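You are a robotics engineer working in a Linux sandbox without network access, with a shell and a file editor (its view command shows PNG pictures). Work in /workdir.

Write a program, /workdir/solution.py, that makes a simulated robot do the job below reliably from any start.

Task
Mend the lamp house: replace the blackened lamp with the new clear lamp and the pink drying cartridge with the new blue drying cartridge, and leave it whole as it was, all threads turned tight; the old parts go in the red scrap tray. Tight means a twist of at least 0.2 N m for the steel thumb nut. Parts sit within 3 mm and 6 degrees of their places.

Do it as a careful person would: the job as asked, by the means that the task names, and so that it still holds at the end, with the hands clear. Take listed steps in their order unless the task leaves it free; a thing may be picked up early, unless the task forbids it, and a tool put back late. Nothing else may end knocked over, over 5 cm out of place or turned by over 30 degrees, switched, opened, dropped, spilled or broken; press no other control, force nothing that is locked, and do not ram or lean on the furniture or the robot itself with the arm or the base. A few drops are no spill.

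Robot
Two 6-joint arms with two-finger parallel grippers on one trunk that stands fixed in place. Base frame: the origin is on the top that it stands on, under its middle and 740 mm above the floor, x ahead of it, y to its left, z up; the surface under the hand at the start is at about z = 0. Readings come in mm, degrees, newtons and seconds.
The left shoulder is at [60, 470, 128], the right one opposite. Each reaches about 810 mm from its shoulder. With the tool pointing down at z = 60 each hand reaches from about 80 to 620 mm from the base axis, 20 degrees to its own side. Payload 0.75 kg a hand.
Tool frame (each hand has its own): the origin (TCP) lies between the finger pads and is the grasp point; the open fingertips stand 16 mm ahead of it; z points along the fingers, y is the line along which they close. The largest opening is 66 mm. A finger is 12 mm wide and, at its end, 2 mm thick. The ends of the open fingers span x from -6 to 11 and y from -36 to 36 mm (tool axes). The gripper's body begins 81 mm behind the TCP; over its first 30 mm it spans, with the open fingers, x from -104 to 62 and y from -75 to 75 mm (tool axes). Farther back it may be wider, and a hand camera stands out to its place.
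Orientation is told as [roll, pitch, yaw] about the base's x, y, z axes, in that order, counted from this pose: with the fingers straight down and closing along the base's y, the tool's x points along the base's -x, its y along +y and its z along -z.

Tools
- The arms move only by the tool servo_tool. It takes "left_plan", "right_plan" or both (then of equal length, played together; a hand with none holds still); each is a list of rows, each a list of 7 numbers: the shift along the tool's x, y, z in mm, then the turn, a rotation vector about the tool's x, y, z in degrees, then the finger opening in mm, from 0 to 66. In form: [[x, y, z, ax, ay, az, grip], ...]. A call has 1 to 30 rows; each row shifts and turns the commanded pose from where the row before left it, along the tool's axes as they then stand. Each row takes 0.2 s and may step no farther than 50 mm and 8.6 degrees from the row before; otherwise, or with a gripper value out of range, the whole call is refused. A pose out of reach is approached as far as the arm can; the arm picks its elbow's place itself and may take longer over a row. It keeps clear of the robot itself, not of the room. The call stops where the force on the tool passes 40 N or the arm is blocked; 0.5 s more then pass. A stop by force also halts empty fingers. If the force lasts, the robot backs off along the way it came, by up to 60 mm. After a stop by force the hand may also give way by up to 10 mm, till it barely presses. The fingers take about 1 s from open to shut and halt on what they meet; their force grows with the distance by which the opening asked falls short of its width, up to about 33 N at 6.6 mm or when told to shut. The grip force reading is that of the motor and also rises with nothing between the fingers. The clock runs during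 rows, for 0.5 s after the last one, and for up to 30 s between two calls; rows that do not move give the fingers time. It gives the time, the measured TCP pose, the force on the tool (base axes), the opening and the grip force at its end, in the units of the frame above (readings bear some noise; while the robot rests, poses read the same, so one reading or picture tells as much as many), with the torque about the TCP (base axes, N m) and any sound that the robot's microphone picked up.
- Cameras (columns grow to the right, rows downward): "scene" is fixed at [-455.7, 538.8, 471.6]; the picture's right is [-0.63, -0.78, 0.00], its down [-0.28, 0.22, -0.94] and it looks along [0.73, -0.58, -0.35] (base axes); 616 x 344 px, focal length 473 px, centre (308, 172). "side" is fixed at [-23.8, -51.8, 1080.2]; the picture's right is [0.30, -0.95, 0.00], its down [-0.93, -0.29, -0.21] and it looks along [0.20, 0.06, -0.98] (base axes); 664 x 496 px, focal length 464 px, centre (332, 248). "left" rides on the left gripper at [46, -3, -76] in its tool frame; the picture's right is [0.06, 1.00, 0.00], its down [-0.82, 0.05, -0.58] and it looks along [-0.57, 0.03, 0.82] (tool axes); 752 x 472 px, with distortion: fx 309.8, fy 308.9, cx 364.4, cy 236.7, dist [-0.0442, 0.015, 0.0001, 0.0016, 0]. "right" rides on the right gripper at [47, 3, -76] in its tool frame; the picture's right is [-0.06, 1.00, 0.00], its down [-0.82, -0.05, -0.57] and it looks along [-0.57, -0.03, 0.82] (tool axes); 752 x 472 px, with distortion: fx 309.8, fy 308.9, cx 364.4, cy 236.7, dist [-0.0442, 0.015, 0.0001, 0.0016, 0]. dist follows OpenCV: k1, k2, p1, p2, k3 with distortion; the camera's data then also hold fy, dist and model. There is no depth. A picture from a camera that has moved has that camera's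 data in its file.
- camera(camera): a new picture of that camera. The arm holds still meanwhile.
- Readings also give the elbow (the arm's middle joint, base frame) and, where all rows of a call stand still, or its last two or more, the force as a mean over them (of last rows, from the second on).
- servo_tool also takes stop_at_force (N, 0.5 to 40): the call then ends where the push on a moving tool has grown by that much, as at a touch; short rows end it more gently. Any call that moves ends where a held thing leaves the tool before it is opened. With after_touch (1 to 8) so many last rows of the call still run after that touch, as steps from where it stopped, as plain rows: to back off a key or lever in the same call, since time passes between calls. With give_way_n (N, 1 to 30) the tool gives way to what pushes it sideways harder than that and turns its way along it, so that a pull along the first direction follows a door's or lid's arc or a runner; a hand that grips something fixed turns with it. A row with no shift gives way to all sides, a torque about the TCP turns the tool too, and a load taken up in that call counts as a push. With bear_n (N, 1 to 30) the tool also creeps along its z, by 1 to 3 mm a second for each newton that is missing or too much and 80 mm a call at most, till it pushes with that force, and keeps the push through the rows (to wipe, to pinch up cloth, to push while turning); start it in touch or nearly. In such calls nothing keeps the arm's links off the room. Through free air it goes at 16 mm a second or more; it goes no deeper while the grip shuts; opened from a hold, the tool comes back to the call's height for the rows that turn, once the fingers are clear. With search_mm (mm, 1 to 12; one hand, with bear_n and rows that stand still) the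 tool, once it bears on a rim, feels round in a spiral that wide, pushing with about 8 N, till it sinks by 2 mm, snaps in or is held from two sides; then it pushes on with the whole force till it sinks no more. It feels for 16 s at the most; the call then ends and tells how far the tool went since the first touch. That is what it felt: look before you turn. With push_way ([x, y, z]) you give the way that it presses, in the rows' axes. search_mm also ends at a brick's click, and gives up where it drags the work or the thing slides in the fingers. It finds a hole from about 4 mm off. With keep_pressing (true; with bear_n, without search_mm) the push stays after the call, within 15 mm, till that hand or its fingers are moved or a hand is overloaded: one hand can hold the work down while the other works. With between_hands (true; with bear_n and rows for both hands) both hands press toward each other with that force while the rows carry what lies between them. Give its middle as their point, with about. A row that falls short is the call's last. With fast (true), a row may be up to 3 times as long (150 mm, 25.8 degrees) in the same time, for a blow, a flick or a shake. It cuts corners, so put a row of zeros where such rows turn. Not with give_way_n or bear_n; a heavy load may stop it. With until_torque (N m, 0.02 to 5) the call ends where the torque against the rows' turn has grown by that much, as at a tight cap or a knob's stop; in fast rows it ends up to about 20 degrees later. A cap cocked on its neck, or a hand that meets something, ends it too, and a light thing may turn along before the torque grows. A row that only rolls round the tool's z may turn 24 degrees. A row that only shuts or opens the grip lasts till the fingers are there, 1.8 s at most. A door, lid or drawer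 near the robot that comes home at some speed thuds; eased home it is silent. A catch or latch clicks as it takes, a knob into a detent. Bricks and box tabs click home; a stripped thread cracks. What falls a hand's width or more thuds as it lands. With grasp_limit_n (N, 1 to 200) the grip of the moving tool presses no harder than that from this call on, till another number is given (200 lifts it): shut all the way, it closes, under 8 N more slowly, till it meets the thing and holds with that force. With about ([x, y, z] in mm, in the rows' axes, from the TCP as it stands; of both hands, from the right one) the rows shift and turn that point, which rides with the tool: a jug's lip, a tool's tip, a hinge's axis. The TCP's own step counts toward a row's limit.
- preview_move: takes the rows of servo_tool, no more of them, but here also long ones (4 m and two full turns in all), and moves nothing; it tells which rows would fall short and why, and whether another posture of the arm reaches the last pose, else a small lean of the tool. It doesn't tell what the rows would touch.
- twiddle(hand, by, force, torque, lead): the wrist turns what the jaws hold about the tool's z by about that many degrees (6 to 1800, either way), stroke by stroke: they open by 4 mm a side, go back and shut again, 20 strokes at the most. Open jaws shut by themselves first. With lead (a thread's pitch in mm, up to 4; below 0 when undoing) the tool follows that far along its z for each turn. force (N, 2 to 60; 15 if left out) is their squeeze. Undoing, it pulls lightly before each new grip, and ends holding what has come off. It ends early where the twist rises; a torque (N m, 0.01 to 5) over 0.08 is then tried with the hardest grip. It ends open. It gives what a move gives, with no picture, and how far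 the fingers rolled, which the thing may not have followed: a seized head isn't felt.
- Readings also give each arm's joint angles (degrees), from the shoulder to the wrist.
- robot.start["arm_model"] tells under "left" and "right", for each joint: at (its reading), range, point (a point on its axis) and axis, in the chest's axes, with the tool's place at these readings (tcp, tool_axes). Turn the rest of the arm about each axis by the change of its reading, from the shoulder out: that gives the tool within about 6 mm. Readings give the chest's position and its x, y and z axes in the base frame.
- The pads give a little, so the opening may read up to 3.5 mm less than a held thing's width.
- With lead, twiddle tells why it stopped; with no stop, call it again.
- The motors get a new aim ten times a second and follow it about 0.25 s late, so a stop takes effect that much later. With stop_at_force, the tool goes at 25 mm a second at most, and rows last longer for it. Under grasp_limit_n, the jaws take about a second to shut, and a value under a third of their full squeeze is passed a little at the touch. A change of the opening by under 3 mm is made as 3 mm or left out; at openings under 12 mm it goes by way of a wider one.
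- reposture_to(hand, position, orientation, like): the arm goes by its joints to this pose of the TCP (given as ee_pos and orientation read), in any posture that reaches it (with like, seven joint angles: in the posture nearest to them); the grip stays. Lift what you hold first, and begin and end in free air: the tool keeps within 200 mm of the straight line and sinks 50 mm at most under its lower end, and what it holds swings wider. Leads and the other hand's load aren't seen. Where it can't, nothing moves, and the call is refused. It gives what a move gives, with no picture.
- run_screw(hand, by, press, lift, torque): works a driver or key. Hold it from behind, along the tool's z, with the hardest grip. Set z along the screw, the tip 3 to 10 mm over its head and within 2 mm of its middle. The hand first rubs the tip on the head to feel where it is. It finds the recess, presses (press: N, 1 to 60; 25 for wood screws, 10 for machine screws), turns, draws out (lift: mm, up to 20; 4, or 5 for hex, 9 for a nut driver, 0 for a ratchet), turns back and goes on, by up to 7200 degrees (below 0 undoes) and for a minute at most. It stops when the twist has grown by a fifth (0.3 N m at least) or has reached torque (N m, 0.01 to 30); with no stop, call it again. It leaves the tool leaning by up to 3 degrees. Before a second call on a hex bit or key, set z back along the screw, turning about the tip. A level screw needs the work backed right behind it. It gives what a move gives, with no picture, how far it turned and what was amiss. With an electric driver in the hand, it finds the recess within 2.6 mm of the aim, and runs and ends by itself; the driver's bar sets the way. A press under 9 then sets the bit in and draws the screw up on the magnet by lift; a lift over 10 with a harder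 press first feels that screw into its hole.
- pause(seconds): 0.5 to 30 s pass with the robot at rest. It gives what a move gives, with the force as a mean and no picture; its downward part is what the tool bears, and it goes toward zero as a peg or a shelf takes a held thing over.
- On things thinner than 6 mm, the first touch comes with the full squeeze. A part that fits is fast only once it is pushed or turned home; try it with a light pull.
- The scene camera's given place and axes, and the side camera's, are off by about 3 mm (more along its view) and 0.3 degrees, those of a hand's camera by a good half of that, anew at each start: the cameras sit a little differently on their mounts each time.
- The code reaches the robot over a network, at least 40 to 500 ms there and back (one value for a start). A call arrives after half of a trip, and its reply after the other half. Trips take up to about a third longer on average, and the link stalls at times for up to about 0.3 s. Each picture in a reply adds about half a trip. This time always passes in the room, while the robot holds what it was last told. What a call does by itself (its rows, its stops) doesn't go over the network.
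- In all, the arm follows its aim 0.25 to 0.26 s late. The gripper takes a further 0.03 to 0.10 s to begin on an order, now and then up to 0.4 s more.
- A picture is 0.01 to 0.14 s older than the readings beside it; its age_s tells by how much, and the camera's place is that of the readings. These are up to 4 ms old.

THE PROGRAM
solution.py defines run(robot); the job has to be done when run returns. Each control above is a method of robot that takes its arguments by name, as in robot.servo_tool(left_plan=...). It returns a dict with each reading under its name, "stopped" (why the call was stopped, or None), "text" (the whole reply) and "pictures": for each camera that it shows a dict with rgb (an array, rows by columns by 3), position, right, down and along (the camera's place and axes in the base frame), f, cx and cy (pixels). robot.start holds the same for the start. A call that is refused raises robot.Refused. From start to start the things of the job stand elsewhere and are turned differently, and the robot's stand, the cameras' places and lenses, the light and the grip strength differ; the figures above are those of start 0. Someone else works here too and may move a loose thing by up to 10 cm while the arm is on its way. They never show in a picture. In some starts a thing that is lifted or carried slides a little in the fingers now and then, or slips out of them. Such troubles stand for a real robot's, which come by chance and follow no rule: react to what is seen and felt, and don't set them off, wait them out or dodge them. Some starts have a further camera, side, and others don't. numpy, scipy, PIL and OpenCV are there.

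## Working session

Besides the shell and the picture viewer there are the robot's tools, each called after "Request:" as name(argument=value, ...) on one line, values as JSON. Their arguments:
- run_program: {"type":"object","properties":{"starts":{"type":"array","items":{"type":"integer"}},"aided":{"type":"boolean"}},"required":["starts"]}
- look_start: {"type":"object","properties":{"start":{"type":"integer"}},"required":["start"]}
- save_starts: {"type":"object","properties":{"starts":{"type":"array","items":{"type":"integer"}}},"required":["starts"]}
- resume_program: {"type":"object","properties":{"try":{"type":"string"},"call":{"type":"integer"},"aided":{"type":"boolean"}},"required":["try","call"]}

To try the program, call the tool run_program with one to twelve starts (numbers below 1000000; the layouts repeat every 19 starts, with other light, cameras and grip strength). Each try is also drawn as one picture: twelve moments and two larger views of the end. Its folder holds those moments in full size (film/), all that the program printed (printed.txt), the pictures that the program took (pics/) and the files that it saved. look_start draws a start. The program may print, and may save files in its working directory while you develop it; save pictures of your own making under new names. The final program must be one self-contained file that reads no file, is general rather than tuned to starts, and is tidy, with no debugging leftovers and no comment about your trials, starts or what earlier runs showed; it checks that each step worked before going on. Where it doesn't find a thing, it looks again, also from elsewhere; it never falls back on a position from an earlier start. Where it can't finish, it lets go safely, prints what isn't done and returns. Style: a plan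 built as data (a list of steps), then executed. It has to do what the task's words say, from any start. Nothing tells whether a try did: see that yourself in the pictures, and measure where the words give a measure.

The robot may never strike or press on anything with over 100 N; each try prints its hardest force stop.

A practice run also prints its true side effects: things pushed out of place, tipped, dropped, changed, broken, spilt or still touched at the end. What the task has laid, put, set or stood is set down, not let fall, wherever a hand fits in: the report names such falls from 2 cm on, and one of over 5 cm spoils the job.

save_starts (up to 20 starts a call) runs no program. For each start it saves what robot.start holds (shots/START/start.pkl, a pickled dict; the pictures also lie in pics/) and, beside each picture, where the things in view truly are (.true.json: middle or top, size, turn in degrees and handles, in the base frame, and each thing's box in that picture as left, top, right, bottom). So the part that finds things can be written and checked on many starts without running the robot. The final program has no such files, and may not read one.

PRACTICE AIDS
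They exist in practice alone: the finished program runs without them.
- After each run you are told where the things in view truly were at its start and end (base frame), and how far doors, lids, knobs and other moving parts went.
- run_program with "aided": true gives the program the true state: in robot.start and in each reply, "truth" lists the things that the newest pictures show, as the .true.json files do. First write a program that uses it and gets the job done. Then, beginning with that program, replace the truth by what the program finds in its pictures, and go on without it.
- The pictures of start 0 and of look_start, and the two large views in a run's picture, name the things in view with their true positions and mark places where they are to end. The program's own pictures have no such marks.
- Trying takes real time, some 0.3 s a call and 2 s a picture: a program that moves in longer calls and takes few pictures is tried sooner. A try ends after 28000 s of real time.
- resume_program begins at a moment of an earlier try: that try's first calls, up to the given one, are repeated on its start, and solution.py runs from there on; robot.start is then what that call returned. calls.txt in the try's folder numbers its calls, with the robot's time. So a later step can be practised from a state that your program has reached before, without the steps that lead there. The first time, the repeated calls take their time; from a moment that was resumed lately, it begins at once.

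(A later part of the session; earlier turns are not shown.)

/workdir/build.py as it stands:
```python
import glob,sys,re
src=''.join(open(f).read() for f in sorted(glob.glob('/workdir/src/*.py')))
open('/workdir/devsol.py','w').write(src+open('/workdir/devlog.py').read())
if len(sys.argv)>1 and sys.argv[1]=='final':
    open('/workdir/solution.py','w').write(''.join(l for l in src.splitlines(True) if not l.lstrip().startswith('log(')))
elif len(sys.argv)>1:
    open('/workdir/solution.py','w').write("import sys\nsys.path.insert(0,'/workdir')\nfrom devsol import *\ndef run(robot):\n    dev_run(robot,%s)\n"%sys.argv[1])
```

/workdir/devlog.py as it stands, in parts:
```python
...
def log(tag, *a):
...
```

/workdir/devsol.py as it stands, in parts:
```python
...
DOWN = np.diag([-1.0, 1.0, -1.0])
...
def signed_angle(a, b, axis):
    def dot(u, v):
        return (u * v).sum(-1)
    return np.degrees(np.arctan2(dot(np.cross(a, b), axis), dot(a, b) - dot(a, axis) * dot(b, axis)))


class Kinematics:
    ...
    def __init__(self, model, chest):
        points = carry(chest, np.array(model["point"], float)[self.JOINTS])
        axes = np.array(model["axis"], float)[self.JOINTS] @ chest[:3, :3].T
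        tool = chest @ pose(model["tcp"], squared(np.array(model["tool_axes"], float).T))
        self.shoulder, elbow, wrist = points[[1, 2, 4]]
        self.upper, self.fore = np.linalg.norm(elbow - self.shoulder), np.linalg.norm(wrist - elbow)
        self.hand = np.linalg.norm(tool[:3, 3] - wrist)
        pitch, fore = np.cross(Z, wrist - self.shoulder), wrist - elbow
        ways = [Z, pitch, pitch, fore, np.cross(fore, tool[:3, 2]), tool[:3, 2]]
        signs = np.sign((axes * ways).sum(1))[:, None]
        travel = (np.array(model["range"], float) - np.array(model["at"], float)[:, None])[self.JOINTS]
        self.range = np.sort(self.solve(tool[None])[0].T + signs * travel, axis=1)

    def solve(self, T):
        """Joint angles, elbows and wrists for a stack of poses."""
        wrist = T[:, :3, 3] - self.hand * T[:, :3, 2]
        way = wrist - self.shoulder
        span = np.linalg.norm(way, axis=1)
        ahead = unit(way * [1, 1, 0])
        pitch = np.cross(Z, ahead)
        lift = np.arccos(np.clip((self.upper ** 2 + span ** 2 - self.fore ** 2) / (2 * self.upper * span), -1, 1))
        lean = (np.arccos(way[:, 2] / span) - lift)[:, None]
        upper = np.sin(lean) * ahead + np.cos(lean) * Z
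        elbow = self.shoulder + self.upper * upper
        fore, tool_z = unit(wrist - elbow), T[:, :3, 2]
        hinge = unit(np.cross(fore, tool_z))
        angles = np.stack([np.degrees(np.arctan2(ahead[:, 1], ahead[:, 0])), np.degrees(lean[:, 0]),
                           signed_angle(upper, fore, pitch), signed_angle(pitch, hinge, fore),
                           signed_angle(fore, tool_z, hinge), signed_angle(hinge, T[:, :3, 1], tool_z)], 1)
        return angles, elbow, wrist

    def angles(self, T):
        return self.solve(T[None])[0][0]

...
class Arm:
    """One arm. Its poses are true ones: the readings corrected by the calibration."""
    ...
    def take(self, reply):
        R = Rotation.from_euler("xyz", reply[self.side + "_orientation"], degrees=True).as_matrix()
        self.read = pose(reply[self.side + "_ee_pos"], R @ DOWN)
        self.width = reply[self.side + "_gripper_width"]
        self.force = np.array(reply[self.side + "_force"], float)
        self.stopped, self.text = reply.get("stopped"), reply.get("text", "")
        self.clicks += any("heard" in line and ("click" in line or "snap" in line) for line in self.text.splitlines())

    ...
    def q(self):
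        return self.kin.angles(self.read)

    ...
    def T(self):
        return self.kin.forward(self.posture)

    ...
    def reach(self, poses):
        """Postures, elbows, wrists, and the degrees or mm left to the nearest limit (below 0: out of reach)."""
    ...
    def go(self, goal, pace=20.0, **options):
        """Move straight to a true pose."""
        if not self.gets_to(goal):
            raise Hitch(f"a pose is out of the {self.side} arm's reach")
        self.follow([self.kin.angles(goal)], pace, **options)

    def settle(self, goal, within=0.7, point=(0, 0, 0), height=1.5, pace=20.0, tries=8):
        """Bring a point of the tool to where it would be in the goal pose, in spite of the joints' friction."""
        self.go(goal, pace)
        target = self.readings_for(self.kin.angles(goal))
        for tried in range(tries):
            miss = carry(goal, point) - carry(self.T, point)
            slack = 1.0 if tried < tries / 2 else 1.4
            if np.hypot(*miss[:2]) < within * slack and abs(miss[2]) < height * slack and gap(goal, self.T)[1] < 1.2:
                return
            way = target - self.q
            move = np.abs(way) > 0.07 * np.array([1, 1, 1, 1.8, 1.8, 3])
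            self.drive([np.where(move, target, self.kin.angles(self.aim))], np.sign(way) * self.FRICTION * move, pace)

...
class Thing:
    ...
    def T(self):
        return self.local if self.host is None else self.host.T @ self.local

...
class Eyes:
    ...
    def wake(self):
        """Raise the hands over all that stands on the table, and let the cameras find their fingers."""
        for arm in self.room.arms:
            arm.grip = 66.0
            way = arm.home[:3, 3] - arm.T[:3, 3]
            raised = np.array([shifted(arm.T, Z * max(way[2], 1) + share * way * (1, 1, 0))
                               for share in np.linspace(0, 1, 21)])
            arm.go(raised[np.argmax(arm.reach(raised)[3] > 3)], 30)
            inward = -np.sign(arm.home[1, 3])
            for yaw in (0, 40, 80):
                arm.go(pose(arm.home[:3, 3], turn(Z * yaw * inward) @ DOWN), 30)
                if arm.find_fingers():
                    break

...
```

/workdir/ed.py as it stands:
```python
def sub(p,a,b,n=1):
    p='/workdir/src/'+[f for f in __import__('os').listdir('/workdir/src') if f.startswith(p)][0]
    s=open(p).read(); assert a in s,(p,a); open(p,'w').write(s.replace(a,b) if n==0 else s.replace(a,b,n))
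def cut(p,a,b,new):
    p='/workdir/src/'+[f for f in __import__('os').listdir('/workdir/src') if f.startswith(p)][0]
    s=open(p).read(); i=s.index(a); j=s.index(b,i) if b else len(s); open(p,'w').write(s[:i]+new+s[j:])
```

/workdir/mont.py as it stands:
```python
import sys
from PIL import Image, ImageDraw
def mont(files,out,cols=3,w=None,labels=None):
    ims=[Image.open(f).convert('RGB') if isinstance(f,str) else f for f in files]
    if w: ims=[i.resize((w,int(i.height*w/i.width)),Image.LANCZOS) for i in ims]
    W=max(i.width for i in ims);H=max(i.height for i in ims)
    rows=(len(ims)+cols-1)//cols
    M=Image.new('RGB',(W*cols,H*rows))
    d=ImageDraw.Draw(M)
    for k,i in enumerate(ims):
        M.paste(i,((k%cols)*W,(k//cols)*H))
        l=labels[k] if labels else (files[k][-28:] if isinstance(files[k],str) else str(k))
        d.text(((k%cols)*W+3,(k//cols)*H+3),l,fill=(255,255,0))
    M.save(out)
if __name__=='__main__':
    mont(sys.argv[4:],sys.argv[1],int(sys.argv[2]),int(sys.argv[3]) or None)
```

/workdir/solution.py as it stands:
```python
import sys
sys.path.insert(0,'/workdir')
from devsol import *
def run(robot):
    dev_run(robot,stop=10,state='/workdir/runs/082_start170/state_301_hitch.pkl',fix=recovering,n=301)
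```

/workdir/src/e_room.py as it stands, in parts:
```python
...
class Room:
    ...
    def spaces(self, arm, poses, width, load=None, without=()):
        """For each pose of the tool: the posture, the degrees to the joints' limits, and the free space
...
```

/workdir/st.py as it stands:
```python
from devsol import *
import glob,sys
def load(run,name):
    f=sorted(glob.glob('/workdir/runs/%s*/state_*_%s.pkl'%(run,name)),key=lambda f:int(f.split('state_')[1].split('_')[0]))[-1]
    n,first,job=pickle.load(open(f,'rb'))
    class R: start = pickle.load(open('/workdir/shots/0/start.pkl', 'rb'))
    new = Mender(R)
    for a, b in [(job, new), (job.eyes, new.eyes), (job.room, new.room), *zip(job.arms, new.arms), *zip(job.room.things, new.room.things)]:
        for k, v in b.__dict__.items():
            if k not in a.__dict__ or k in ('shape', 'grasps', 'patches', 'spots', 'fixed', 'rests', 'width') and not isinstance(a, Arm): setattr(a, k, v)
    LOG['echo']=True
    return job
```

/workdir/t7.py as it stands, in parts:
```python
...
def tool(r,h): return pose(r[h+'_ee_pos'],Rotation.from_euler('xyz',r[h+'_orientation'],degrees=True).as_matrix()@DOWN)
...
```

```bash
cd /workdir && python3 build.py "blind=True"
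```

```text
(no output)
```

Request:
run_program(starts=[182,183,184,185,186,187,188,189,190,191,192,193], aided=true)

```text
start 182: the program ran to its end; ended at 1868 s after 893 calls; force stops 0; side effects: none; picture: runs/084_start182/film.png
truly, at the start (base frame, mm): lamp house base middle [459.0, -74.0, 52.0], turned 55.0 degrees; lamp hood middle [455.0, -71.0, 75.0], turned 55.0 degrees; blue drying cartridge middle [222.0, 245.0, 10.0], turned -103.0 degrees; clear lamp middle [424.0, 88.0, 14.0], turned 28.0 degrees; steel thumb nut middle [427.0, -110.0, 104.0], turned 55.0 degrees; steel thumb nut middle [483.0, -32.0, 104.0], turned 55.0 degrees; lamp scrap top [470.0, 240.0, 4.0], turned 90.0 degrees; leaflet middle [186.0, -118.0, 133.0], turned 86.0 degrees; spares holder middle [320.0, 240.0, 10.0], turned 90.0 degrees; red scrap tray middle [470.0, 240.0, 15.0], turned 90.0 degrees
truly, at the end (base frame, mm): lamp house base middle [457.0, -74.0, 52.0], turned 56.0 degrees; lamp hood middle [452.0, -71.0, 75.0], turned 56.0 degrees; blue drying cartridge middle [464.0, -53.0, 54.0], turned 0.0 degrees; clear lamp middle [443.0, -85.0, 59.0], turned -121.0 degrees; steel thumb nut middle [425.0, -110.0, 104.0], turned 179.0 degrees; steel thumb nut middle [480.0, -31.0, 104.0], turned 147.0 degrees; blackened lamp middle [464.0, 196.0, 18.0], turned 64.0 degrees; pink drying cartridge middle [454.0, 278.0, 14.0], turned -120.0 degrees; lamp scrap top [471.0, 243.0, 4.0], turned 90.0 degrees; spares holder middle [320.0, 240.0, 10.0], turned 90.0 degrees; leaflet middle [186.0, -118.0, 133.0], turned 86.0 degrees; red scrap tray middle [471.0, 243.0, 15.0], turned 90.0 degrees
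DONE
calls 893 wall 2007 cpu 125

start 183: the program ran to its end; ended at 1593 s after 742 calls; force stops 0; side effects: none; picture: runs/084_start183/film.png
truly, at the start (base frame, mm): lamp house base middle [166.0, 124.0, 52.0], turned -105.0 degrees; lamp hood middle [171.0, 123.0, 75.0], turned -105.0 degrees; blue drying cartridge middle [151.0, -98.0, 10.0], turned 12.0 degrees; clear lamp middle [235.0, -35.0, 14.0], turned 66.0 degrees; steel thumb nut middle [184.0, 169.0, 104.0], turned -105.0 degrees; steel thumb nut middle [158.0, 76.0, 104.0], turned -105.0 degrees; lamp scrap top [80.0, -240.0, 4.0], turned -90.0 degrees; leaflet middle [437.0, 98.0, 133.0], turned -88.0 degrees; spares holder middle [230.0, -240.0, 10.0], turned -90.0 degrees; red scrap tray middle [80.0, -240.0, 15.0], turned -90.0 degrees
truly, at the end (base frame, mm): lamp house base middle [161.0, 126.0, 52.0], turned -108.0 degrees; lamp hood middle [166.0, 124.0, 75.0], turned -108.0 degrees; blue drying cartridge middle [160.0, 105.0, 54.0], turned -110.0 degrees; clear lamp middle [171.0, 141.0, 59.0], turned -120.0 degrees; steel thumb nut middle [151.0, 79.0, 104.0], turned 26.0 degrees; steel thumb nut middle [181.0, 171.0, 104.0], turned 68.0 degrees; blackened lamp middle [86.0, -205.0, 18.0], turned -172.0 degrees; pink drying cartridge middle [80.0, -276.0, 14.0], turned 180.0 degrees; lamp scrap top [81.0, -240.0, 4.0], turned -90.0 degrees; spares holder middle [230.0, -240.0, 10.0], turned -90.0 degrees; red scrap tray middle [81.0, -240.0, 15.0], turned -90.0 degrees
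take off a thumb nut: the left arm was stopped: stopped in row 5 (left hand): the held thing left the tool; the commanded pose is now the measured one
DONE
calls 742 wall 1718 cpu 146

start 184: the program ran to its end; ended at 1511 s after 751 calls; force stops 0; side effects: none; picture: runs/084_start184/film.png
truly, at the start (base frame, mm): lamp house base middle [161.0, 2.0, 52.0], turned -73.0 degrees; lamp hood middle [165.0, 4.0, 75.0], turned -73.0 degrees; blue drying cartridge middle [224.0, -126.0, 10.0], turned 175.0 degrees; clear lamp middle [174.0, -196.0, 14.0], turned 149.0 degrees; steel thumb nut middle [151.0, 50.0, 104.0], turned -73.0 degrees; steel thumb nut middle [180.0, -42.0, 104.0], turned -73.0 degrees; lamp scrap top [80.0, -240.0, 4.0], turned -90.0 degrees; leaflet middle [406.0, 65.0, 133.0], turned -80.0 degrees; spares holder middle [230.0, -240.0, 10.0], turned -90.0 degrees; red scrap tray middle [80.0, -240.0, 15.0], turned -90.0 degrees
truly, at the end (base frame, mm): lamp house base middle [158.0, 4.0, 52.0], turned -74.0 degrees; lamp hood middle [163.0, 5.0, 75.0], turned -74.0 degrees; blue drying cartridge middle [169.0, -15.0, 54.0], turned -83.0 degrees; clear lamp middle [158.0, 22.0, 59.0], turned -84.0 degrees; steel thumb nut middle [150.0, 51.0, 104.0], turned -114.0 degrees; steel thumb nut middle [177.0, -41.0, 104.0], turned 26.0 degrees; blackened lamp middle [78.0, -279.0, 18.0], turned -99.0 degrees; pink drying cartridge middle [81.0, -202.0, 14.0], turned 89.0 degrees; lamp scrap top [80.0, -240.0, 4.0], turned -90.0 degrees; spares holder middle [230.0, -244.0, 10.0], turned -90.0 degrees; red scrap tray middle [80.0, -240.0, 15.0], turned -90.0 degrees
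raise the hands: the left arm was stopped: stopped in row 7 (left hand): the arm was blocked; the commanded pose is now the measured one
raise the hands: the left arm was stopped: it is blocked
raise the hands: the left arm was stopped: it is blocked
DONE
calls 751 wall 1676 cpu 108

start 185: the program ran to its end; ended at 1369 s after 711 calls; force stops 0; side effects: none; picture: runs/084_start185/film.png
truly, at the start (base frame, mm): lamp house base middle [81.0, 188.0, 52.0], turned -19.0 degrees; lamp hood middle [82.0, 193.0, 75.0], turned -19.0 degrees; blue drying cartridge middle [172.0, -78.0, 10.0], turned 97.0 degrees; clear lamp middle [234.0, -24.0, 14.0], turned 80.0 degrees; steel thumb nut middle [37.0, 209.0, 104.0], turned -19.0 degrees; steel thumb nut middle [128.0, 177.0, 104.0], turned -19.0 degrees; lamp scrap top [30.0, -240.0, 4.0], turned -90.0 degrees; spares holder middle [180.0, -240.0, 10.0], turned -90.0 degrees; leaflet middle [389.0, -890.0, 133.0], turned -90.0 degrees
truly, at the end (base frame, mm): lamp house base middle [85.0, 197.0, 52.0], turned -16.0 degrees; lamp hood middle [86.0, 203.0, 75.0], turned -16.0 degrees; blue drying cartridge middle [106.0, 196.0, 54.0], turned -51.0 degrees; clear lamp middle [70.0, 207.0, 59.0], turned 175.0 degrees; steel thumb nut middle [40.0, 215.0, 104.0], turned 102.0 degrees; steel thumb nut middle [132.0, 189.0, 104.0], turned -127.0 degrees; blackened lamp middle [15.0, -203.0, 18.0], turned 159.0 degrees; pink drying cartridge middle [28.0, -275.0, 14.0], turned 0.0 degrees; lamp scrap top [29.0, -239.0, 4.0], turned -90.0 degrees; spares holder middle [180.0, -240.0, 10.0], turned -90.0 degrees; red scrap tray middle [29.0, -239.0, 15.0], turned -90.0 degrees
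put on and tighten a thumb nut: a thumb nut does not take the thread
DONE
calls 711 wall 1599 cpu 117

start 186: the program ran to its end; ended at 1374 s after 741 calls; force stops 0; side effects: none; picture: runs/084_start186/film.png
truly, at the start (base frame, mm): lamp house base middle [152.0, 45.0, 52.0], turned -75.0 degrees; lamp hood middle [157.0, 46.0, 75.0], turned -75.0 degrees; blue drying cartridge middle [118.0, -113.0, 10.0], turned -4.0 degrees; clear lamp middle [361.0, -214.0, 14.0], turned -57.0 degrees; steel thumb nut middle [145.0, 93.0, 104.0], turned -75.0 degrees; steel thumb nut middle [169.0, 0.0, 104.0], turned -75.0 degrees; lamp scrap top [80.0, -240.0, 4.0], turned -90.0 degrees; spares holder middle [230.0, -240.0, 10.0], turned -90.0 degrees; leaflet middle [448.0, 81.0, 133.0], turned -74.0 degrees; red scrap tray middle [80.0, -240.0, 15.0], turned -90.0 degrees
truly, at the end (base frame, mm): lamp house base middle [152.0, 46.0, 52.0], turned -76.0 degrees; lamp hood middle [156.0, 47.0, 75.0], turned -76.0 degrees; blue drying cartridge middle [162.0, 26.0, 54.0], turned -83.0 degrees; clear lamp middle [152.0, 64.0, 59.0], turned -64.0 degrees; steel thumb nut middle [145.0, 94.0, 104.0], turned 2.0 degrees; steel thumb nut middle [168.0, 1.0, 104.0], turned 0.0 degrees; blackened lamp middle [77.0, -273.0, 18.0], turned 99.0 degrees; pink drying cartridge middle [81.0, -205.0, 14.0], turned 91.0 degrees; lamp scrap top [80.0, -240.0, 4.0], turned -90.0 degrees; spares holder middle [230.0, -240.0, 10.0], turned -90.0 degrees; red scrap tray middle [80.0, -240.0, 15.0], turned -90.0 degrees
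DONE
calls 741 wall 1553 cpu 110

start 187: the program ran to its end; ended at 1729 s after 805 calls; force stops 0; side effects: none; picture: runs/084_start187/film.png
truly, at the start (base frame, mm): lamp house base middle [140.0, 56.0, 52.0], turned -83.0 degrees; lamp hood middle [145.0, 56.0, 75.0], turned -83.0 degrees; blue drying cartridge middle [125.0, -90.0, 10.0], turned -146.0 degrees; clear lamp middle [238.0, -306.0, 14.0], turned -166.0 degrees; steel thumb nut middle [139.0, 104.0, 104.0], turned -83.0 degrees; steel thumb nut middle [151.0, 9.0, 104.0], turned -83.0 degrees; lamp scrap top [30.0, -240.0, 4.0], turned -90.0 degrees; leaflet middle [392.0, 37.0, 133.0], turned -104.0 degrees; spares holder middle [180.0, -240.0, 10.0], turned -90.0 degrees; red scrap tray middle [30.0, -240.0, 15.0], turned -90.0 degrees
truly, at the end (base frame, mm): lamp house base middle [139.0, 58.0, 52.0], turned -83.0 degrees; lamp hood middle [144.0, 59.0, 75.0], turned -83.0 degrees; blue drying cartridge middle [147.0, 38.0, 54.0], turned -72.0 degrees; clear lamp middle [142.0, 76.0, 59.0], turned -94.0 degrees; steel thumb nut middle [139.0, 107.0, 104.0], turned 58.0 degrees; steel thumb nut middle [150.0, 11.0, 104.0], turned 175.0 degrees; blackened lamp middle [25.0, -198.0, 18.0], turned 101.0 degrees; pink drying cartridge middle [11.0, -294.0, 14.0], turned -60.0 degrees; lamp scrap top [28.0, -237.0, 4.0], turned -90.0 degrees; spares holder middle [180.0, -240.0, 10.0], turned -90.0 degrees; red scrap tray middle [28.0, -237.0, 15.0], turned -90.0 degrees
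take off a thumb nut: the left arm was stopped: stopped in row 6 (left hand): the held thing left the tool; the commanded pose is now the measured one
take off a thumb nut: the right arm was stopped: stopped in row 6 (right hand): the held thing left the tool; the commanded pose is now the measured one
DONE
calls 805 wall 1904 cpu 172

start 188: the program ran to its end; ended at 1423 s after 693 calls; force stops 0; side effects: none; picture: runs/084_start188/film.png
truly, at the start (base frame, mm): lamp house base middle [142.0, 55.0, 52.0], turned -100.0 degrees; lamp hood middle [147.0, 54.0, 75.0], turned -100.0 degrees; blue drying cartridge middle [275.0, -144.0, 10.0], turned 106.0 degrees; clear lamp middle [262.0, -52.0, 14.0], turned 1.0 degrees; steel thumb nut middle [155.0, 101.0, 104.0], turned -100.0 degrees; steel thumb nut middle [138.0, 7.0, 104.0], turned -100.0 degrees; lamp scrap top [30.0, -240.0, 4.0], turned -90.0 degrees; leaflet middle [413.0, 112.0, 133.0], turned -88.0 degrees; spares holder middle [180.0, -240.0, 10.0], turned -90.0 degrees; red scrap tray middle [30.0, -240.0, 15.0], turned -90.0 degrees
truly, at the end (base frame, mm): lamp house base middle [140.0, 56.0, 52.0], turned -102.0 degrees; lamp hood middle [144.0, 56.0, 75.0], turned -102.0 degrees; blue drying cartridge middle [140.0, 35.0, 54.0], turned -15.0 degrees; clear lamp middle [148.0, 72.0, 59.0], turned 67.0 degrees; steel thumb nut middle [135.0, 8.0, 104.0], turned 20.0 degrees; steel thumb nut middle [154.0, 102.0, 104.0], turned 30.0 degrees; blackened lamp middle [11.0, -221.0, 18.0], turned 158.0 degrees; pink drying cartridge middle [47.0, -277.0, 14.0], turned -150.0 degrees; lamp scrap top [30.0, -240.0, 4.0], turned -90.0 degrees; spares holder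 middle [180.0, -240.0, 10.0], turned -90.0 degrees; red scrap tray middle [30.0, -240.0, 15.0], turned -90.0 degrees; leaflet middle [413.0, 112.0, 133.0], turned -88.0 degrees
DONE
calls 693 wall 1620 cpu 121

start 189: the program ran to its end; ended at 1338 s after 720 calls; force stops 0; side effects: none; picture: runs/084_start189/film.png
truly, at the start (base frame, mm): lamp house base middle [136.0, 196.0, 52.0], turned -44.0 degrees; lamp hood middle [139.0, 199.0, 75.0], turned -44.0 degrees; blue drying cartridge middle [70.0, -67.0, 10.0], turned 89.0 degrees; clear lamp middle [291.0, -225.0, 14.0], turned -87.0 degrees; steel thumb nut middle [105.0, 233.0, 104.0], turned -44.0 degrees; steel thumb nut middle [174.0, 166.0, 104.0], turned -44.0 degrees; lamp scrap top [30.0, -240.0, 4.0], turned -90.0 degrees; leaflet middle [405.0, 114.0, 133.0], turned -84.0 degrees; spares holder middle [180.0, -240.0, 10.0], turned -90.0 degrees; leaflet middle [389.0, -890.0, 133.0], turned -90.0 degrees
truly, at the end (base frame, mm): lamp house base middle [139.0, 201.0, 52.0], turned -41.0 degrees; lamp hood middle [143.0, 205.0, 75.0], turned -41.0 degrees; blue drying cartridge middle [158.0, 191.0, 54.0], turned -52.0 degrees; clear lamp middle [129.0, 216.0, 59.0], turned 128.0 degrees; steel thumb nut middle [106.0, 236.0, 104.0], turned 53.0 degrees; steel thumb nut middle [178.0, 174.0, 104.0], turned 69.0 degrees; blackened lamp middle [3.0, -197.0, 18.0], turned -35.0 degrees; pink drying cartridge middle [27.0, -275.0, 14.0], turned 180.0 degrees; lamp scrap top [30.0, -239.0, 4.0], turned -90.0 degrees; spares holder middle [180.0, -240.0, 10.0], turned -90.0 degrees; leaflet middle [405.0, 114.0, 133.0], turned -84.0 degrees; red scrap tray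 middle [30.0, -239.0, 15.0], turned -90.0 degrees
DONE
calls 720 wall 1551 cpu 114

start 190: the program ran to its end; ended at 1412 s after 746 calls; force stops 0; side effects: none; picture: runs/084_start190/film.png
truly, at the start (base frame, mm): lamp house base middle [140.0, 173.0, 52.0], turned -88.0 degrees; lamp hood middle [145.0, 173.0, 75.0], turned -88.0 degrees; blue drying cartridge middle [168.0, -30.0, 10.0], turned 14.0 degrees; clear lamp middle [237.0, -293.0, 14.0], turned 1.0 degrees; steel thumb nut middle [144.0, 221.0, 104.0], turned -88.0 degrees; steel thumb nut middle [147.0, 125.0, 104.0], turned -88.0 degrees; lamp scrap top [30.0, -240.0, 4.0], turned -90.0 degrees; spares holder middle [189.0, -295.0, 10.0], turned -63.0 degrees; leaflet middle [405.0, 113.0, 133.0], turned -78.0 degrees; leaflet middle [389.0, -890.0, 133.0], turned -90.0 degrees
truly, at the end (base frame, mm): lamp house base middle [139.0, 173.0, 52.0], turned -89.0 degrees; lamp hood middle [143.0, 173.0, 75.0], turned -89.0 degrees; blue drying cartridge middle [144.0, 153.0, 54.0], turned -57.0 degrees; clear lamp middle [143.0, 190.0, 59.0], turned -100.0 degrees; steel thumb nut middle [144.0, 125.0, 104.0], turned -17.0 degrees; steel thumb nut middle [143.0, 221.0, 104.0], turned -31.0 degrees; blackened lamp middle [27.0, -207.0, 18.0], turned -99.0 degrees; pink drying cartridge middle [11.0, -297.0, 14.0], turned -60.0 degrees; lamp scrap top [30.0, -240.0, 4.0], turned -90.0 degrees; spares holder middle [188.0, -296.0, 10.0], turned -64.0 degrees; leaflet middle [405.0, 113.0, 133.0], turned -78.0 degrees; red scrap tray middle [30.0, -240.0, 15.0], turned -90.0 degrees
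put on the hood: the hood has moved
put on the hood: the left arm was stopped: stopped in row 5 (left hand): the held thing left the tool; the commanded pose is now the measured one
DONE
calls 746 wall 1634 cpu 129

start 191: the program ran to its end; ended at 1431 s after 728 calls; force stops 0; side effects: none; picture: runs/084_start191/film.png
truly, at the start (base frame, mm): lamp house base middle [185.0, 109.0, 52.0], turned -24.0 degrees; lamp hood middle [188.0, 114.0, 75.0], turned -24.0 degrees; blue drying cartridge middle [63.0, -77.0, 10.0], turned -68.0 degrees; clear lamp middle [159.0, -95.0, 14.0], turned 153.0 degrees; steel thumb nut middle [144.0, 133.0, 104.0], turned -24.0 degrees; steel thumb nut middle [231.0, 95.0, 104.0], turned -24.0 degrees; lamp scrap top [80.0, -240.0, 4.0], turned -90.0 degrees; leaflet middle [437.0, -71.0, 133.0], turned -88.0 degrees; spares holder middle [230.0, -240.0, 10.0], turned -90.0 degrees; red scrap tray middle [80.0, -240.0, 15.0], turned -90.0 degrees
truly, at the end (base frame, mm): lamp house base middle [188.0, 116.0, 52.0], turned -22.0 degrees; lamp hood middle [189.0, 120.0, 75.0], turned -22.0 degrees; blue drying cartridge middle [209.0, 112.0, 54.0], turned 78.0 degrees; clear lamp middle [174.0, 127.0, 59.0], turned -32.0 degrees; steel thumb nut middle [145.0, 139.0, 104.0], turned 123.0 degrees; steel thumb nut middle [234.0, 102.0, 104.0], turned 119.0 degrees; blackened lamp middle [77.0, -202.0, 18.0], turned 171.0 degrees; pink drying cartridge middle [82.0, -275.0, 14.0], turned 0.0 degrees; lamp scrap top [80.0, -240.0, 4.0], turned -90.0 degrees; spares holder middle [230.0, -240.0, 10.0], turned -90.0 degrees; red scrap tray middle [80.0, -240.0, 15.0], turned -90.0 degrees
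DONE
calls 728 wall 1615 cpu 115

start 192: the program ran to its end; ended at 1399 s after 741 calls; force stops 0; side effects: none; picture: runs/084_start192/film.png
truly, at the start (base frame, mm): lamp house base middle [127.0, 194.0, 52.0], turned -101.0 degrees; lamp hood middle [131.0, 193.0, 75.0], turned -101.0 degrees; blue drying cartridge middle [107.0, 38.0, 10.0], turned -1.0 degrees; clear lamp middle [90.0, -118.0, 14.0], turned -124.0 degrees; steel thumb nut middle [140.0, 240.0, 104.0], turned -101.0 degrees; steel thumb nut middle [123.0, 146.0, 104.0], turned -101.0 degrees; lamp scrap top [30.0, -240.0, 4.0], turned -90.0 degrees; spares holder middle [180.0, -240.0, 10.0], turned -90.0 degrees; leaflet middle [378.0, -68.0, 133.0], turned -88.0 degrees; leaflet middle [389.0, -890.0, 133.0], turned -90.0 degrees
truly, at the end (base frame, mm): lamp house base middle [125.0, 197.0, 52.0], turned -102.0 degrees; lamp hood middle [131.0, 195.0, 75.0], turned -102.0 degrees; blue drying cartridge middle [126.0, 175.0, 54.0], turned -92.0 degrees; clear lamp middle [134.0, 212.0, 59.0], turned 90.0 degrees; steel thumb nut middle [120.0, 149.0, 104.0], turned -5.0 degrees; steel thumb nut middle [140.0, 243.0, 104.0], turned -53.0 degrees; blackened lamp middle [1.0, -215.0, 18.0], turned -34.0 degrees; pink drying cartridge middle [47.0, -275.0, 14.0], turned 59.0 degrees; lamp scrap top [30.0, -242.0, 4.0], turned -91.0 degrees; spares holder middle [180.0, -240.0, 10.0], turned -90.0 degrees; red scrap tray middle [30.0, -242.0, 15.0], turned -91.0 degrees
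put on and tighten a thumb nut: the left arm was stopped: stopped in row 6 (left hand): the held thing left the tool; the commanded pose is now the measured one
DONE
calls 741 wall 1646 cpu 142

start 193: the program ran to its end; ended at 1305 s after 685 calls; force stops 0; side effects: none; picture: runs/084_start193/film.png
truly, at the start (base frame, mm): lamp house base middle [175.0, 71.0, 52.0], turned -64.0 degrees; lamp hood middle [180.0, 73.0, 75.0], turned -64.0 degrees; blue drying cartridge middle [257.0, -110.0, 10.0], turned 161.0 degrees; clear lamp middle [175.0, -81.0, 14.0], turned 24.0 degrees; steel thumb nut middle [159.0, 117.0, 104.0], turned -64.0 degrees; steel thumb nut middle [201.0, 30.0, 104.0], turned -64.0 degrees; lamp scrap top [30.0, -240.0, 4.0], turned -90.0 degrees; leaflet middle [404.0, 73.0, 133.0], turned -89.0 degrees; spares holder middle [180.0, -240.0, 10.0], turned -90.0 degrees; red scrap tray middle [30.0, -240.0, 15.0], turned -90.0 degrees
truly, at the end (base frame, mm): lamp house base middle [174.0, 73.0, 52.0], turned -65.0 degrees; lamp hood middle [178.0, 74.0, 75.0], turned -65.0 degrees; blue drying cartridge middle [187.0, 56.0, 54.0], turned -89.0 degrees; clear lamp middle [171.0, 90.0, 59.0], turned -54.0 degrees; steel thumb nut middle [158.0, 119.0, 104.0], turned 26.0 degrees; steel thumb nut middle [198.0, 31.0, 104.0], turned 29.0 degrees; blackened lamp middle [27.0, -273.0, 18.0], turned 99.0 degrees; pink drying cartridge middle [30.0, -203.0, 14.0], turned 90.0 degrees; lamp scrap top [30.0, -240.0, 4.0], turned -90.0 degrees; spares holder middle [180.0, -240.0, 10.0], turned -90.0 degrees; red scrap tray middle [30.0, -240.0, 15.0], turned -90.0 degrees
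DONE
calls 685 wall 1544 cpu 110
```

```bash
cd /workdir; head -16 runs/084_start184/log.txt | cut -c1-200; ls runs/084_start184/state_*hitch*; cat > t37.py <<'EOF'
from st import *
import shutil
for f in ['runs/084_start184/state_0_step0.pkl']+sorted(glob.glob('runs/084_start184/state_*hitch.pkl')):
    n,k,job=pickle.load(open(f,'rb')); a=job.arms[0]; r=job.room
    print(n,a.T[:3,3],a.T[:3,2].round(2),'q',a.q,'F',a.force,'aim',a.aim[:3,3],[x[0] for x in r.spaces(a,[a.T],66)[1:]], a.home[:3,3], a.kin.angles(a.home))
EOF
python3 t37.py; python3 mont.py v/b.png 3 700 runs/084_start184/pics/000_{side,scene,left}.png
```

```text
[0|] STEP 0 raise the hands cpu 0 wall 0
[1|] !  stopped in row 7 (left hand): the arm was blocked
[1|] short 115.52 [ 2.9 -3.4  3.7]
[1|] HITCH the left arm was stopped: stopped in row 7 (left hand): the arm was blocked; the commanded pose is now the measured one
[3|] short 106.60 [ 2.7 -3.7  2.5]
[3|] HITCH the left arm was stopped: it is blocked
[5|] short 106.31 [ 1.  -1.   2.9]
[5|] HITCH the left arm was stopped: it is blocked
[12|015] STEP 1 find the things cpu 0 wall 13
[13|016] errors [0. 0. 0. 0. 0. 0. 0. 0.] [0. 0. 0. 0. 0. 0. 0. 0.]
[16|020] search tray 0 [ 111.3 -281.3   99.9] 0.83
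[16|020] sight left tray fit 0.99/233 [-10.8   0.5  12.3] [ 1.7 -2.1 -0.2] @[ 113.4 -274.2   12.3]
[16|020] errors [ 0.1  0.2 -0.2 -0.8  2.  -0.8  0.  -0. ] [-0.  0. -0.  0. -0. -0. -0.  0.]
[16|020] search lamp house 0 [171.5  -3.7 112.6] 0.83
[16|020] sight left lamp house fit 0.82/553 [0.8 0.8 0.7] [ 0.4 -0.8  0.2] @[175.7  -4.4   0.7]
[16|020] errors [ 0.2  0.1 -0.3 -1.3  2.6 -1.1  0.  -0. ] [ 0. -0. -0. -0.  0. -0.  0.  0.]
runs/084_start184/state_1_hitch.pkl
runs/084_start184/state_3_hitch.pkl
runs/084_start184/state_5_hitch.pkl
0 [352.9  37.6 219. ] [-0.  0. -1.] q [-55.9  59.9   3.    0.  119.8 -55.5] F [-0.5  2.5 -3. ] aim [352.9  37.6 219. ] [np.float64(-10.015138749386239), array([-99., -99.])] [270.2 470.  308. ] [  0.  -14.8  88.5   0.  106.3   0. ]
1 [359.1  53.5 243.8] [-0.  0. -1.] q [-54.4  53.7   9.7   0.1 117.2 -54. ] F [ 2.9 -3.4  3.7] aim [359.1  53.5 243.8] [np.float64(-3.311390337901349), array([85.6, 35. ])] [270.2 470.  308. ] [  0.  -14.8  88.5   0.  106.3   0. ]
3 [359.1  53.5 243.9] [-0.  0. -1.] q [-54.3  53.5  10.1  -0.  116.9 -54. ] F [ 2.7 -3.7  2.5] aim [341.5 139.  309.9] [np.float64(-2.9014751612882836), array([85.6, 35. ])] [270.2 470.  308. ] [  0.  -14.8  88.5   0.  106.3   0. ]
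5 [357.5  48.2 241.4] [-0.  0. -1.] q [-54.8  55.3   7.1   0.  118.  -54.5] F [ 1.  -1.   2.9] aim [342.7 131.8 309.9] [np.float64(-5.877161132676409), array([-99., -99.])] [270.2 470.  308. ] [  0.  -14.8  88.5   0.  106.3   0. ]
```

View /workdir/v/b.png

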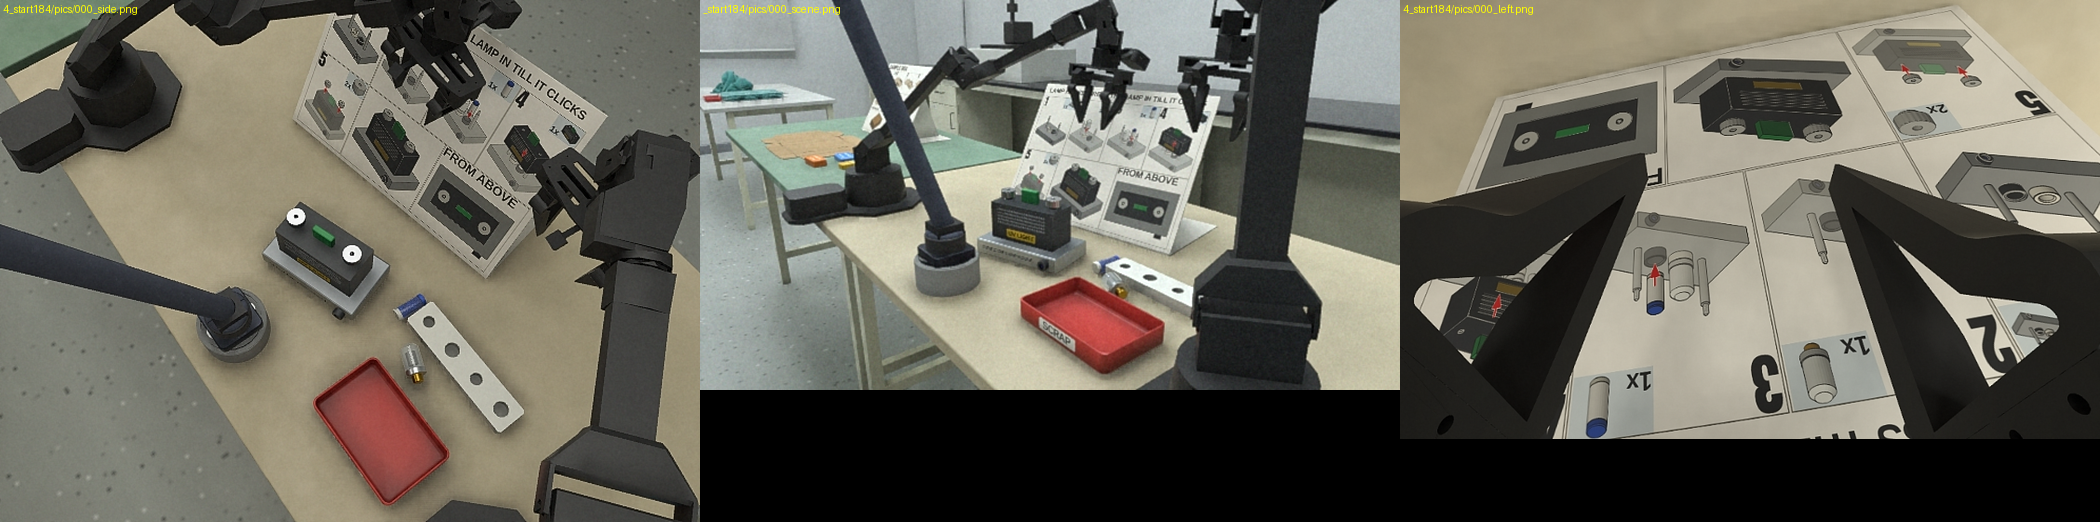

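Request:
save_starts(starts=[184,165,203,222])

```text
shots/184: start.pkl, pics/000_scene.true.json, pics/000_right.true.json, pics/000_left.true.json, pics/000_side.true.json
shots/165: start.pkl, pics/000_scene.true.json, pics/000_right.true.json, pics/000_left.true.json, pics/000_side.true.json
shots/203: start.pkl, pics/000_scene.true.json, pics/000_right.true.json, pics/000_left.true.json, pics/000_side.true.json
shots/222: start.pkl, pics/000_scene.true.json, pics/000_right.true.json, pics/000_left.true.json, pics/000_side.true.json
```

```bash
cd /workdir && cat > t38.py <<'EOF'
from devsol import *
import glob
for f in sorted(glob.glob('shots/*/start.pkl'),key=lambda f:int(f.split('/')[1])):
    s=pickle.load(open(f,'rb')); n=f.split('/')[1]
    class R: start=s
    for side in ('left','right'):
        a=Arm(R,side); j=np.array(s[side+'_joint angles'])
        if abs(a.q[2])<35 or n=='0' or abs(j[4])>20 or j[5]<10: print(n,side,j,a.q,s['arm_model'][side]['at'],s['arm_model'][side]['range'][3],a.kin.range[2], s[side+'_elbow'], a.kin.solve(a.read[None])[1][0])
EOF
python3 t38.py; grep -l "raise the hands" runs/*/printed.txt | head
```

```text
0 left [ 35.9 -12.5   0.   86.7   0.1 106.9  35.7] [-35.9  -1.2  75.4  -0.  106.8 -35.7] [35.94, -12.47, 0.01, 86.7, 0.1, 106.87, 35.74] [2.0, 178.0] [ -9.2 166.8] [54.9, 473.9, 434.0] [ 54.6 473.9 433.8]
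0 right [ 0.  -3.7  0.  99.4 -0.1 85.6  0.3] [ 0.   7.6 88.1 -0.1 85.5  0.3] [0.04, -3.69, 0.0, 99.37, -0.1, 85.57, 0.25] [2.0, 178.0] [ -9.2 166.8] [100.0, -469.9, 431.0] [ 100.2 -469.9  431.2]
1 right [ 62.9  33.5   0.   38.8   0.1 109.   62.4] [ 62.9  44.7  27.6   0.  109.   62.5] [62.86, 33.52, 0.0, 38.76, 0.11, 109.02, 62.38] [2.0, 178.0] [ -9.2 166.8] [158.0, -278.1, 345.0] [ 158.1 -278.5  345.3]
6 right [ 54.2  29.7   0.   45.4   0.1 106.3  53.6] [ 54.2  40.7  34.5   0.1 106.1  53.7] [54.22, 29.65, 0.0, 45.36, 0.1, 106.33, 53.65] [2.0, 178.0] [ -9.2 166.8] [177.0, -308.0, 359.0] [ 176.8 -308.   360.1]
12 right [ 61.8  27.1   0.   44.6   0.1 109.4  61.3] [ 61.9  38.3  33.5   0.1 109.4  61.4] [61.84, 27.13, 0.0, 44.64, 0.1, 109.44, 61.31] [2.0, 178.0] [ -9.2 166.8] [150.2, -303.0, 368.1] [ 149.5 -302.8  367.9]
13 left [ 54.7  33.6   0.   38.6   0.  109.1  54.3] [-54.8  44.9  27.2  -0.  109.2 -54.3] [54.74, 33.61, 0.01, 38.58, 0.03, 109.15, 54.33] [2.0, 178.0] [ -9.2 166.8] [185.0, 294.0, 345.0] [184.7 293.6 344.6]
20 right [ 61.9  28.7   0.   41.5   0.1 111.1  61.4] [ 61.9  40.   30.2   0.  111.2  61.4] [61.9, 28.71, 0.0, 41.52, 0.09, 111.13, 61.4] [2.0, 178.0] [ -9.2 166.8] [152.0, -297.0, 363.1] [ 152.5 -296.5  362.2]
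24 right [ 54.4  30.6   0.   43.7   0.  107.   54. ] [ 54.4  42.   32.3   0.  107.1  54.1] [54.38, 30.64, 0.0, 43.72, 0.03, 106.98, 53.98] [2.0, 178.0] [ -9.2 166.8] [178.9, -303.8, 356.0] [ 179.1 -303.8  355.4]
31 right [ 63.2  35.8   0.   34.7   0.1 110.8  62.6] [ 63.2  46.7  24.    0.  110.5  62.7] [63.16, 35.79, 0.0, 34.71, 0.11, 110.82, 62.61] [2.0, 178.0] [ -9.1 166.9] [161.0, -269.9, 337.0] [ 160.4 -271.2  337.6]
32 left [ 55.6  42.4   0.   22.6   0.  116.4  55.3] [-55.6  53.6  11.5  -0.  116.3 -55.3] [55.64, 42.44, 0.01, 22.58, 0.03, 116.36, 55.25] [2.0, 178.0] [ -9. 167.] [198.9, 267.1, 309.0] [199.1 266.9 309.6]
165 left [ 62.7  32.8   0.   40.1   0.1 108.5  62.3] [-62.8  43.9  29.1   0.  108.4 -62.4] [62.74, 32.76, 0.01, 40.13, 0.05, 108.5, 62.32] [2.0, 178.0] [ -9.2 166.8] [157.1, 280.9, 348.1] [157.1 281.5 348.5]
184 left [ 55.9  51.2   0.    9.    0.  122.5  55.5] [-55.9  59.9   3.    0.  119.8 -55.5] [55.87, 51.22, 0.01, 8.99, 0.05, 122.45, 55.47] [2.0, 178.0] [ -4.2 171.8] [211.9, 244.9, 270.2] [208.4 251.  281.6]
203 left [ 54.7  33.3   0.   39.2   0.  108.9  54.2] [-54.7  44.5  27.9  -0.  109.  -54.3] [54.7, 33.26, 0.01, 39.21, 0.04, 108.88, 54.23] [2.0, 178.0] [ -9.2 166.8] [183.9, 295.1, 346.0] [183.9 294.8 346.1]
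222 left [ 54.5  31.7   0.   41.9   0.  107.7  54.1] [-54.5  42.8  30.8  -0.  107.7 -54.1] [54.49, 31.68, 0.01, 41.94, 0.04, 107.74, 54.1] [2.0, 178.0] [ -9.2 166.8] [181.2, 301.0, 351.9] [180.7 300.5 352.2]
runs/036_start1/printed.txt
runs/084_start184/printed.txt
```

```bash
cd /workdir && python3 - <<'EOF'
from ed import sub
sub('c', '''        self.range = np.sort(self.solve(tool[None])[0].T + signs * travel, axis=1)

    def solve(self, T):
        """Joint angles, elbows and wrists for a stack of poses."""
''', '''        bend = np.copysign(1, signed_angle(elbow - self.shoulder, fore, pitch))
        self.range = np.sort(self.solve(tool[None], bend)[0].T + signs * travel, axis=1)

    def solve(self, T, bend=1):
        """Joint angles, elbows and wrists for a stack of poses; with bend -1, the elbow is past straight."""
''')
sub('c', 'lean = (np.arccos(way[:, 2] / span) - lift)[:, None]', 'lean = (np.arccos(way[:, 2] / span) - bend * lift)[:, None]')
sub('c', '''    def settle(self, goal''', '''    def bend_elbow(self, goal):
        """Go to a pose by the joints: on a straight way, an elbow that starts past straight would bend backward."""
        orientation = Rotation.from_matrix(goal[:3, :3] @ DOWN).as_euler("xyz", degrees=True)
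        like = [float(angle) for angle in self.robot.start[self.side + "_joint angles"]]
        try:
            self.take(self.robot.reposture_to(hand=self.side, position=goal[:3, 3].tolist(),
                                              orientation=orientation.tolist(), like=like))
        except self.robot.Refused as refusal:
            print(f"the {self.side} arm tries the straight way: {refusal}")
        self.aim = self.read

    def settle(self, goal''')
sub('f', '''            arm.go(raised[np.argmax(arm.reach(raised)[3] > 3)], 30)
''', '''            goal = raised[np.argmax(arm.reach(raised)[3] > 3)]
            if arm.q[2] < 10:
                arm.bend_elbow(goal)
            arm.go(goal, 30)
''')
EOF
python3 build.py "stop=2" && python3 t38.py | grep "^184\|^32\|^0 left" | cut -c1-220
```

```text
0 left [ 35.9 -12.5   0.   86.7   0.1 106.9  35.7] [-35.9  -1.2  75.4  -0.  106.8 -35.7] [35.94, -12.47, 0.01, 86.7, 0.1, 106.87, 35.74] [2.0, 178.0] [ -9.2 166.8] [54.9, 473.9, 434.0] [ 54.6 473.9 433.8]
32 left [ 55.6  42.4   0.   22.6   0.  116.4  55.3] [-55.6  53.6  11.5  -0.  116.3 -55.3] [55.64, 42.44, 0.01, 22.58, 0.03, 116.36, 55.25] [2.0, 178.0] [ -9. 167.] [198.9, 267.1, 309.0] [199.1 266.9 309.6]
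184 left [ 55.9  51.2   0.    9.    0.  122.5  55.5] [-55.9  59.9   3.    0.  119.8 -55.5] [55.87, 51.22, 0.01, 8.99, 0.05, 122.45, 55.47] [2.0, 178.0] [ -9.8 166.2] [211.9, 244.9, 270.2] [208.4 251.  281.6]
```

Request:
run_program(starts=[184,32], aided=true)

```text
start 184: the program ran to its end; ended at 94 s after 38 calls; force stops 0; side effects: none; picture: runs/086_start184/film.png
truly, at the start (base frame, mm): lamp house base middle [161.0, 2.0, 52.0], turned -73.0 degrees; lamp hood middle [165.0, 4.0, 75.0], turned -73.0 degrees; blue drying cartridge middle [224.0, -126.0, 10.0], turned 175.0 degrees; clear lamp middle [174.0, -196.0, 14.0], turned 149.0 degrees; steel thumb nut middle [151.0, 50.0, 104.0], turned -73.0 degrees; steel thumb nut middle [180.0, -42.0, 104.0], turned -73.0 degrees; lamp scrap top [80.0, -240.0, 4.0], turned -90.0 degrees; leaflet middle [406.0, 65.0, 133.0], turned -80.0 degrees; spares holder middle [230.0, -240.0, 10.0], turned -90.0 degrees; red scrap tray middle [80.0, -240.0, 15.0], turned -90.0 degrees
truly, at the end (base frame, mm): lamp house base middle [161.0, 2.0, 52.0], turned -73.0 degrees; lamp hood middle [165.0, 4.0, 75.0], turned -73.0 degrees; blue drying cartridge middle [224.0, -126.0, 10.0], turned 175.0 degrees; clear lamp middle [174.0, -196.0, 14.0], turned 149.0 degrees; steel thumb nut middle [151.0, 50.0, 104.0], turned -73.0 degrees; steel thumb nut middle [180.0, -42.0, 104.0], turned -73.0 degrees; lamp scrap top [80.0, -240.0, 4.0], turned -90.0 degrees; red scrap tray middle [80.0, -240.0, 15.0], turned -90.0 degrees; spares holder middle [230.0, -240.0, 10.0], turned -90.0 degrees
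calls 38 wall 106 cpu 45

start 32: the program ran to its end; ended at 101 s after 37 calls; force stops 0; side effects: none; picture: runs/086_start32/film.png
truly, at the start (base frame, mm): lamp house base middle [161.0, 3.0, 52.0], turned -73.0 degrees; lamp hood middle [165.0, 4.0, 75.0], turned -73.0 degrees; blue drying cartridge middle [224.0, -126.0, 10.0], turned 175.0 degrees; clear lamp middle [174.0, -196.0, 14.0], turned 149.0 degrees; steel thumb nut middle [151.0, 50.0, 104.0], turned -73.0 degrees; steel thumb nut middle [180.0, -42.0, 104.0], turned -73.0 degrees; lamp scrap top [80.0, -240.0, 4.0], turned -90.0 degrees; leaflet middle [406.0, 65.0, 133.0], turned -80.0 degrees; spares holder middle [230.0, -240.0, 10.0], turned -90.0 degrees; red scrap tray middle [80.0, -240.0, 15.0], turned -90.0 degrees
truly, at the end (base frame, mm): lamp house base middle [161.0, 3.0, 52.0], turned -73.0 degrees; lamp hood middle [165.0, 4.0, 75.0], turned -73.0 degrees; blue drying cartridge middle [224.0, -126.0, 10.0], turned 175.0 degrees; clear lamp middle [174.0, -196.0, 14.0], turned 149.0 degrees; steel thumb nut middle [151.0, 50.0, 104.0], turned -73.0 degrees; steel thumb nut middle [180.0, -42.0, 104.0], turned -73.0 degrees; lamp scrap top [80.0, -240.0, 4.0], turned -90.0 degrees; red scrap tray middle [80.0, -240.0, 15.0], turned -90.0 degrees; spares holder middle [230.0, -240.0, 10.0], turned -90.0 degrees
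calls 37 wall 123 cpu 60
```

```bash
cd /workdir && head -2 runs/086_start184/calls.txt; python3 build.py final && cp solution.py final_v4.py && awk 'length>120' solution.py | wc -l; grep -c "^ *log(" solution.py; python3 -c "import solution"
```

```text
1 1.7 s reposture_to
2 3.0 s servo_tool
0
0
```

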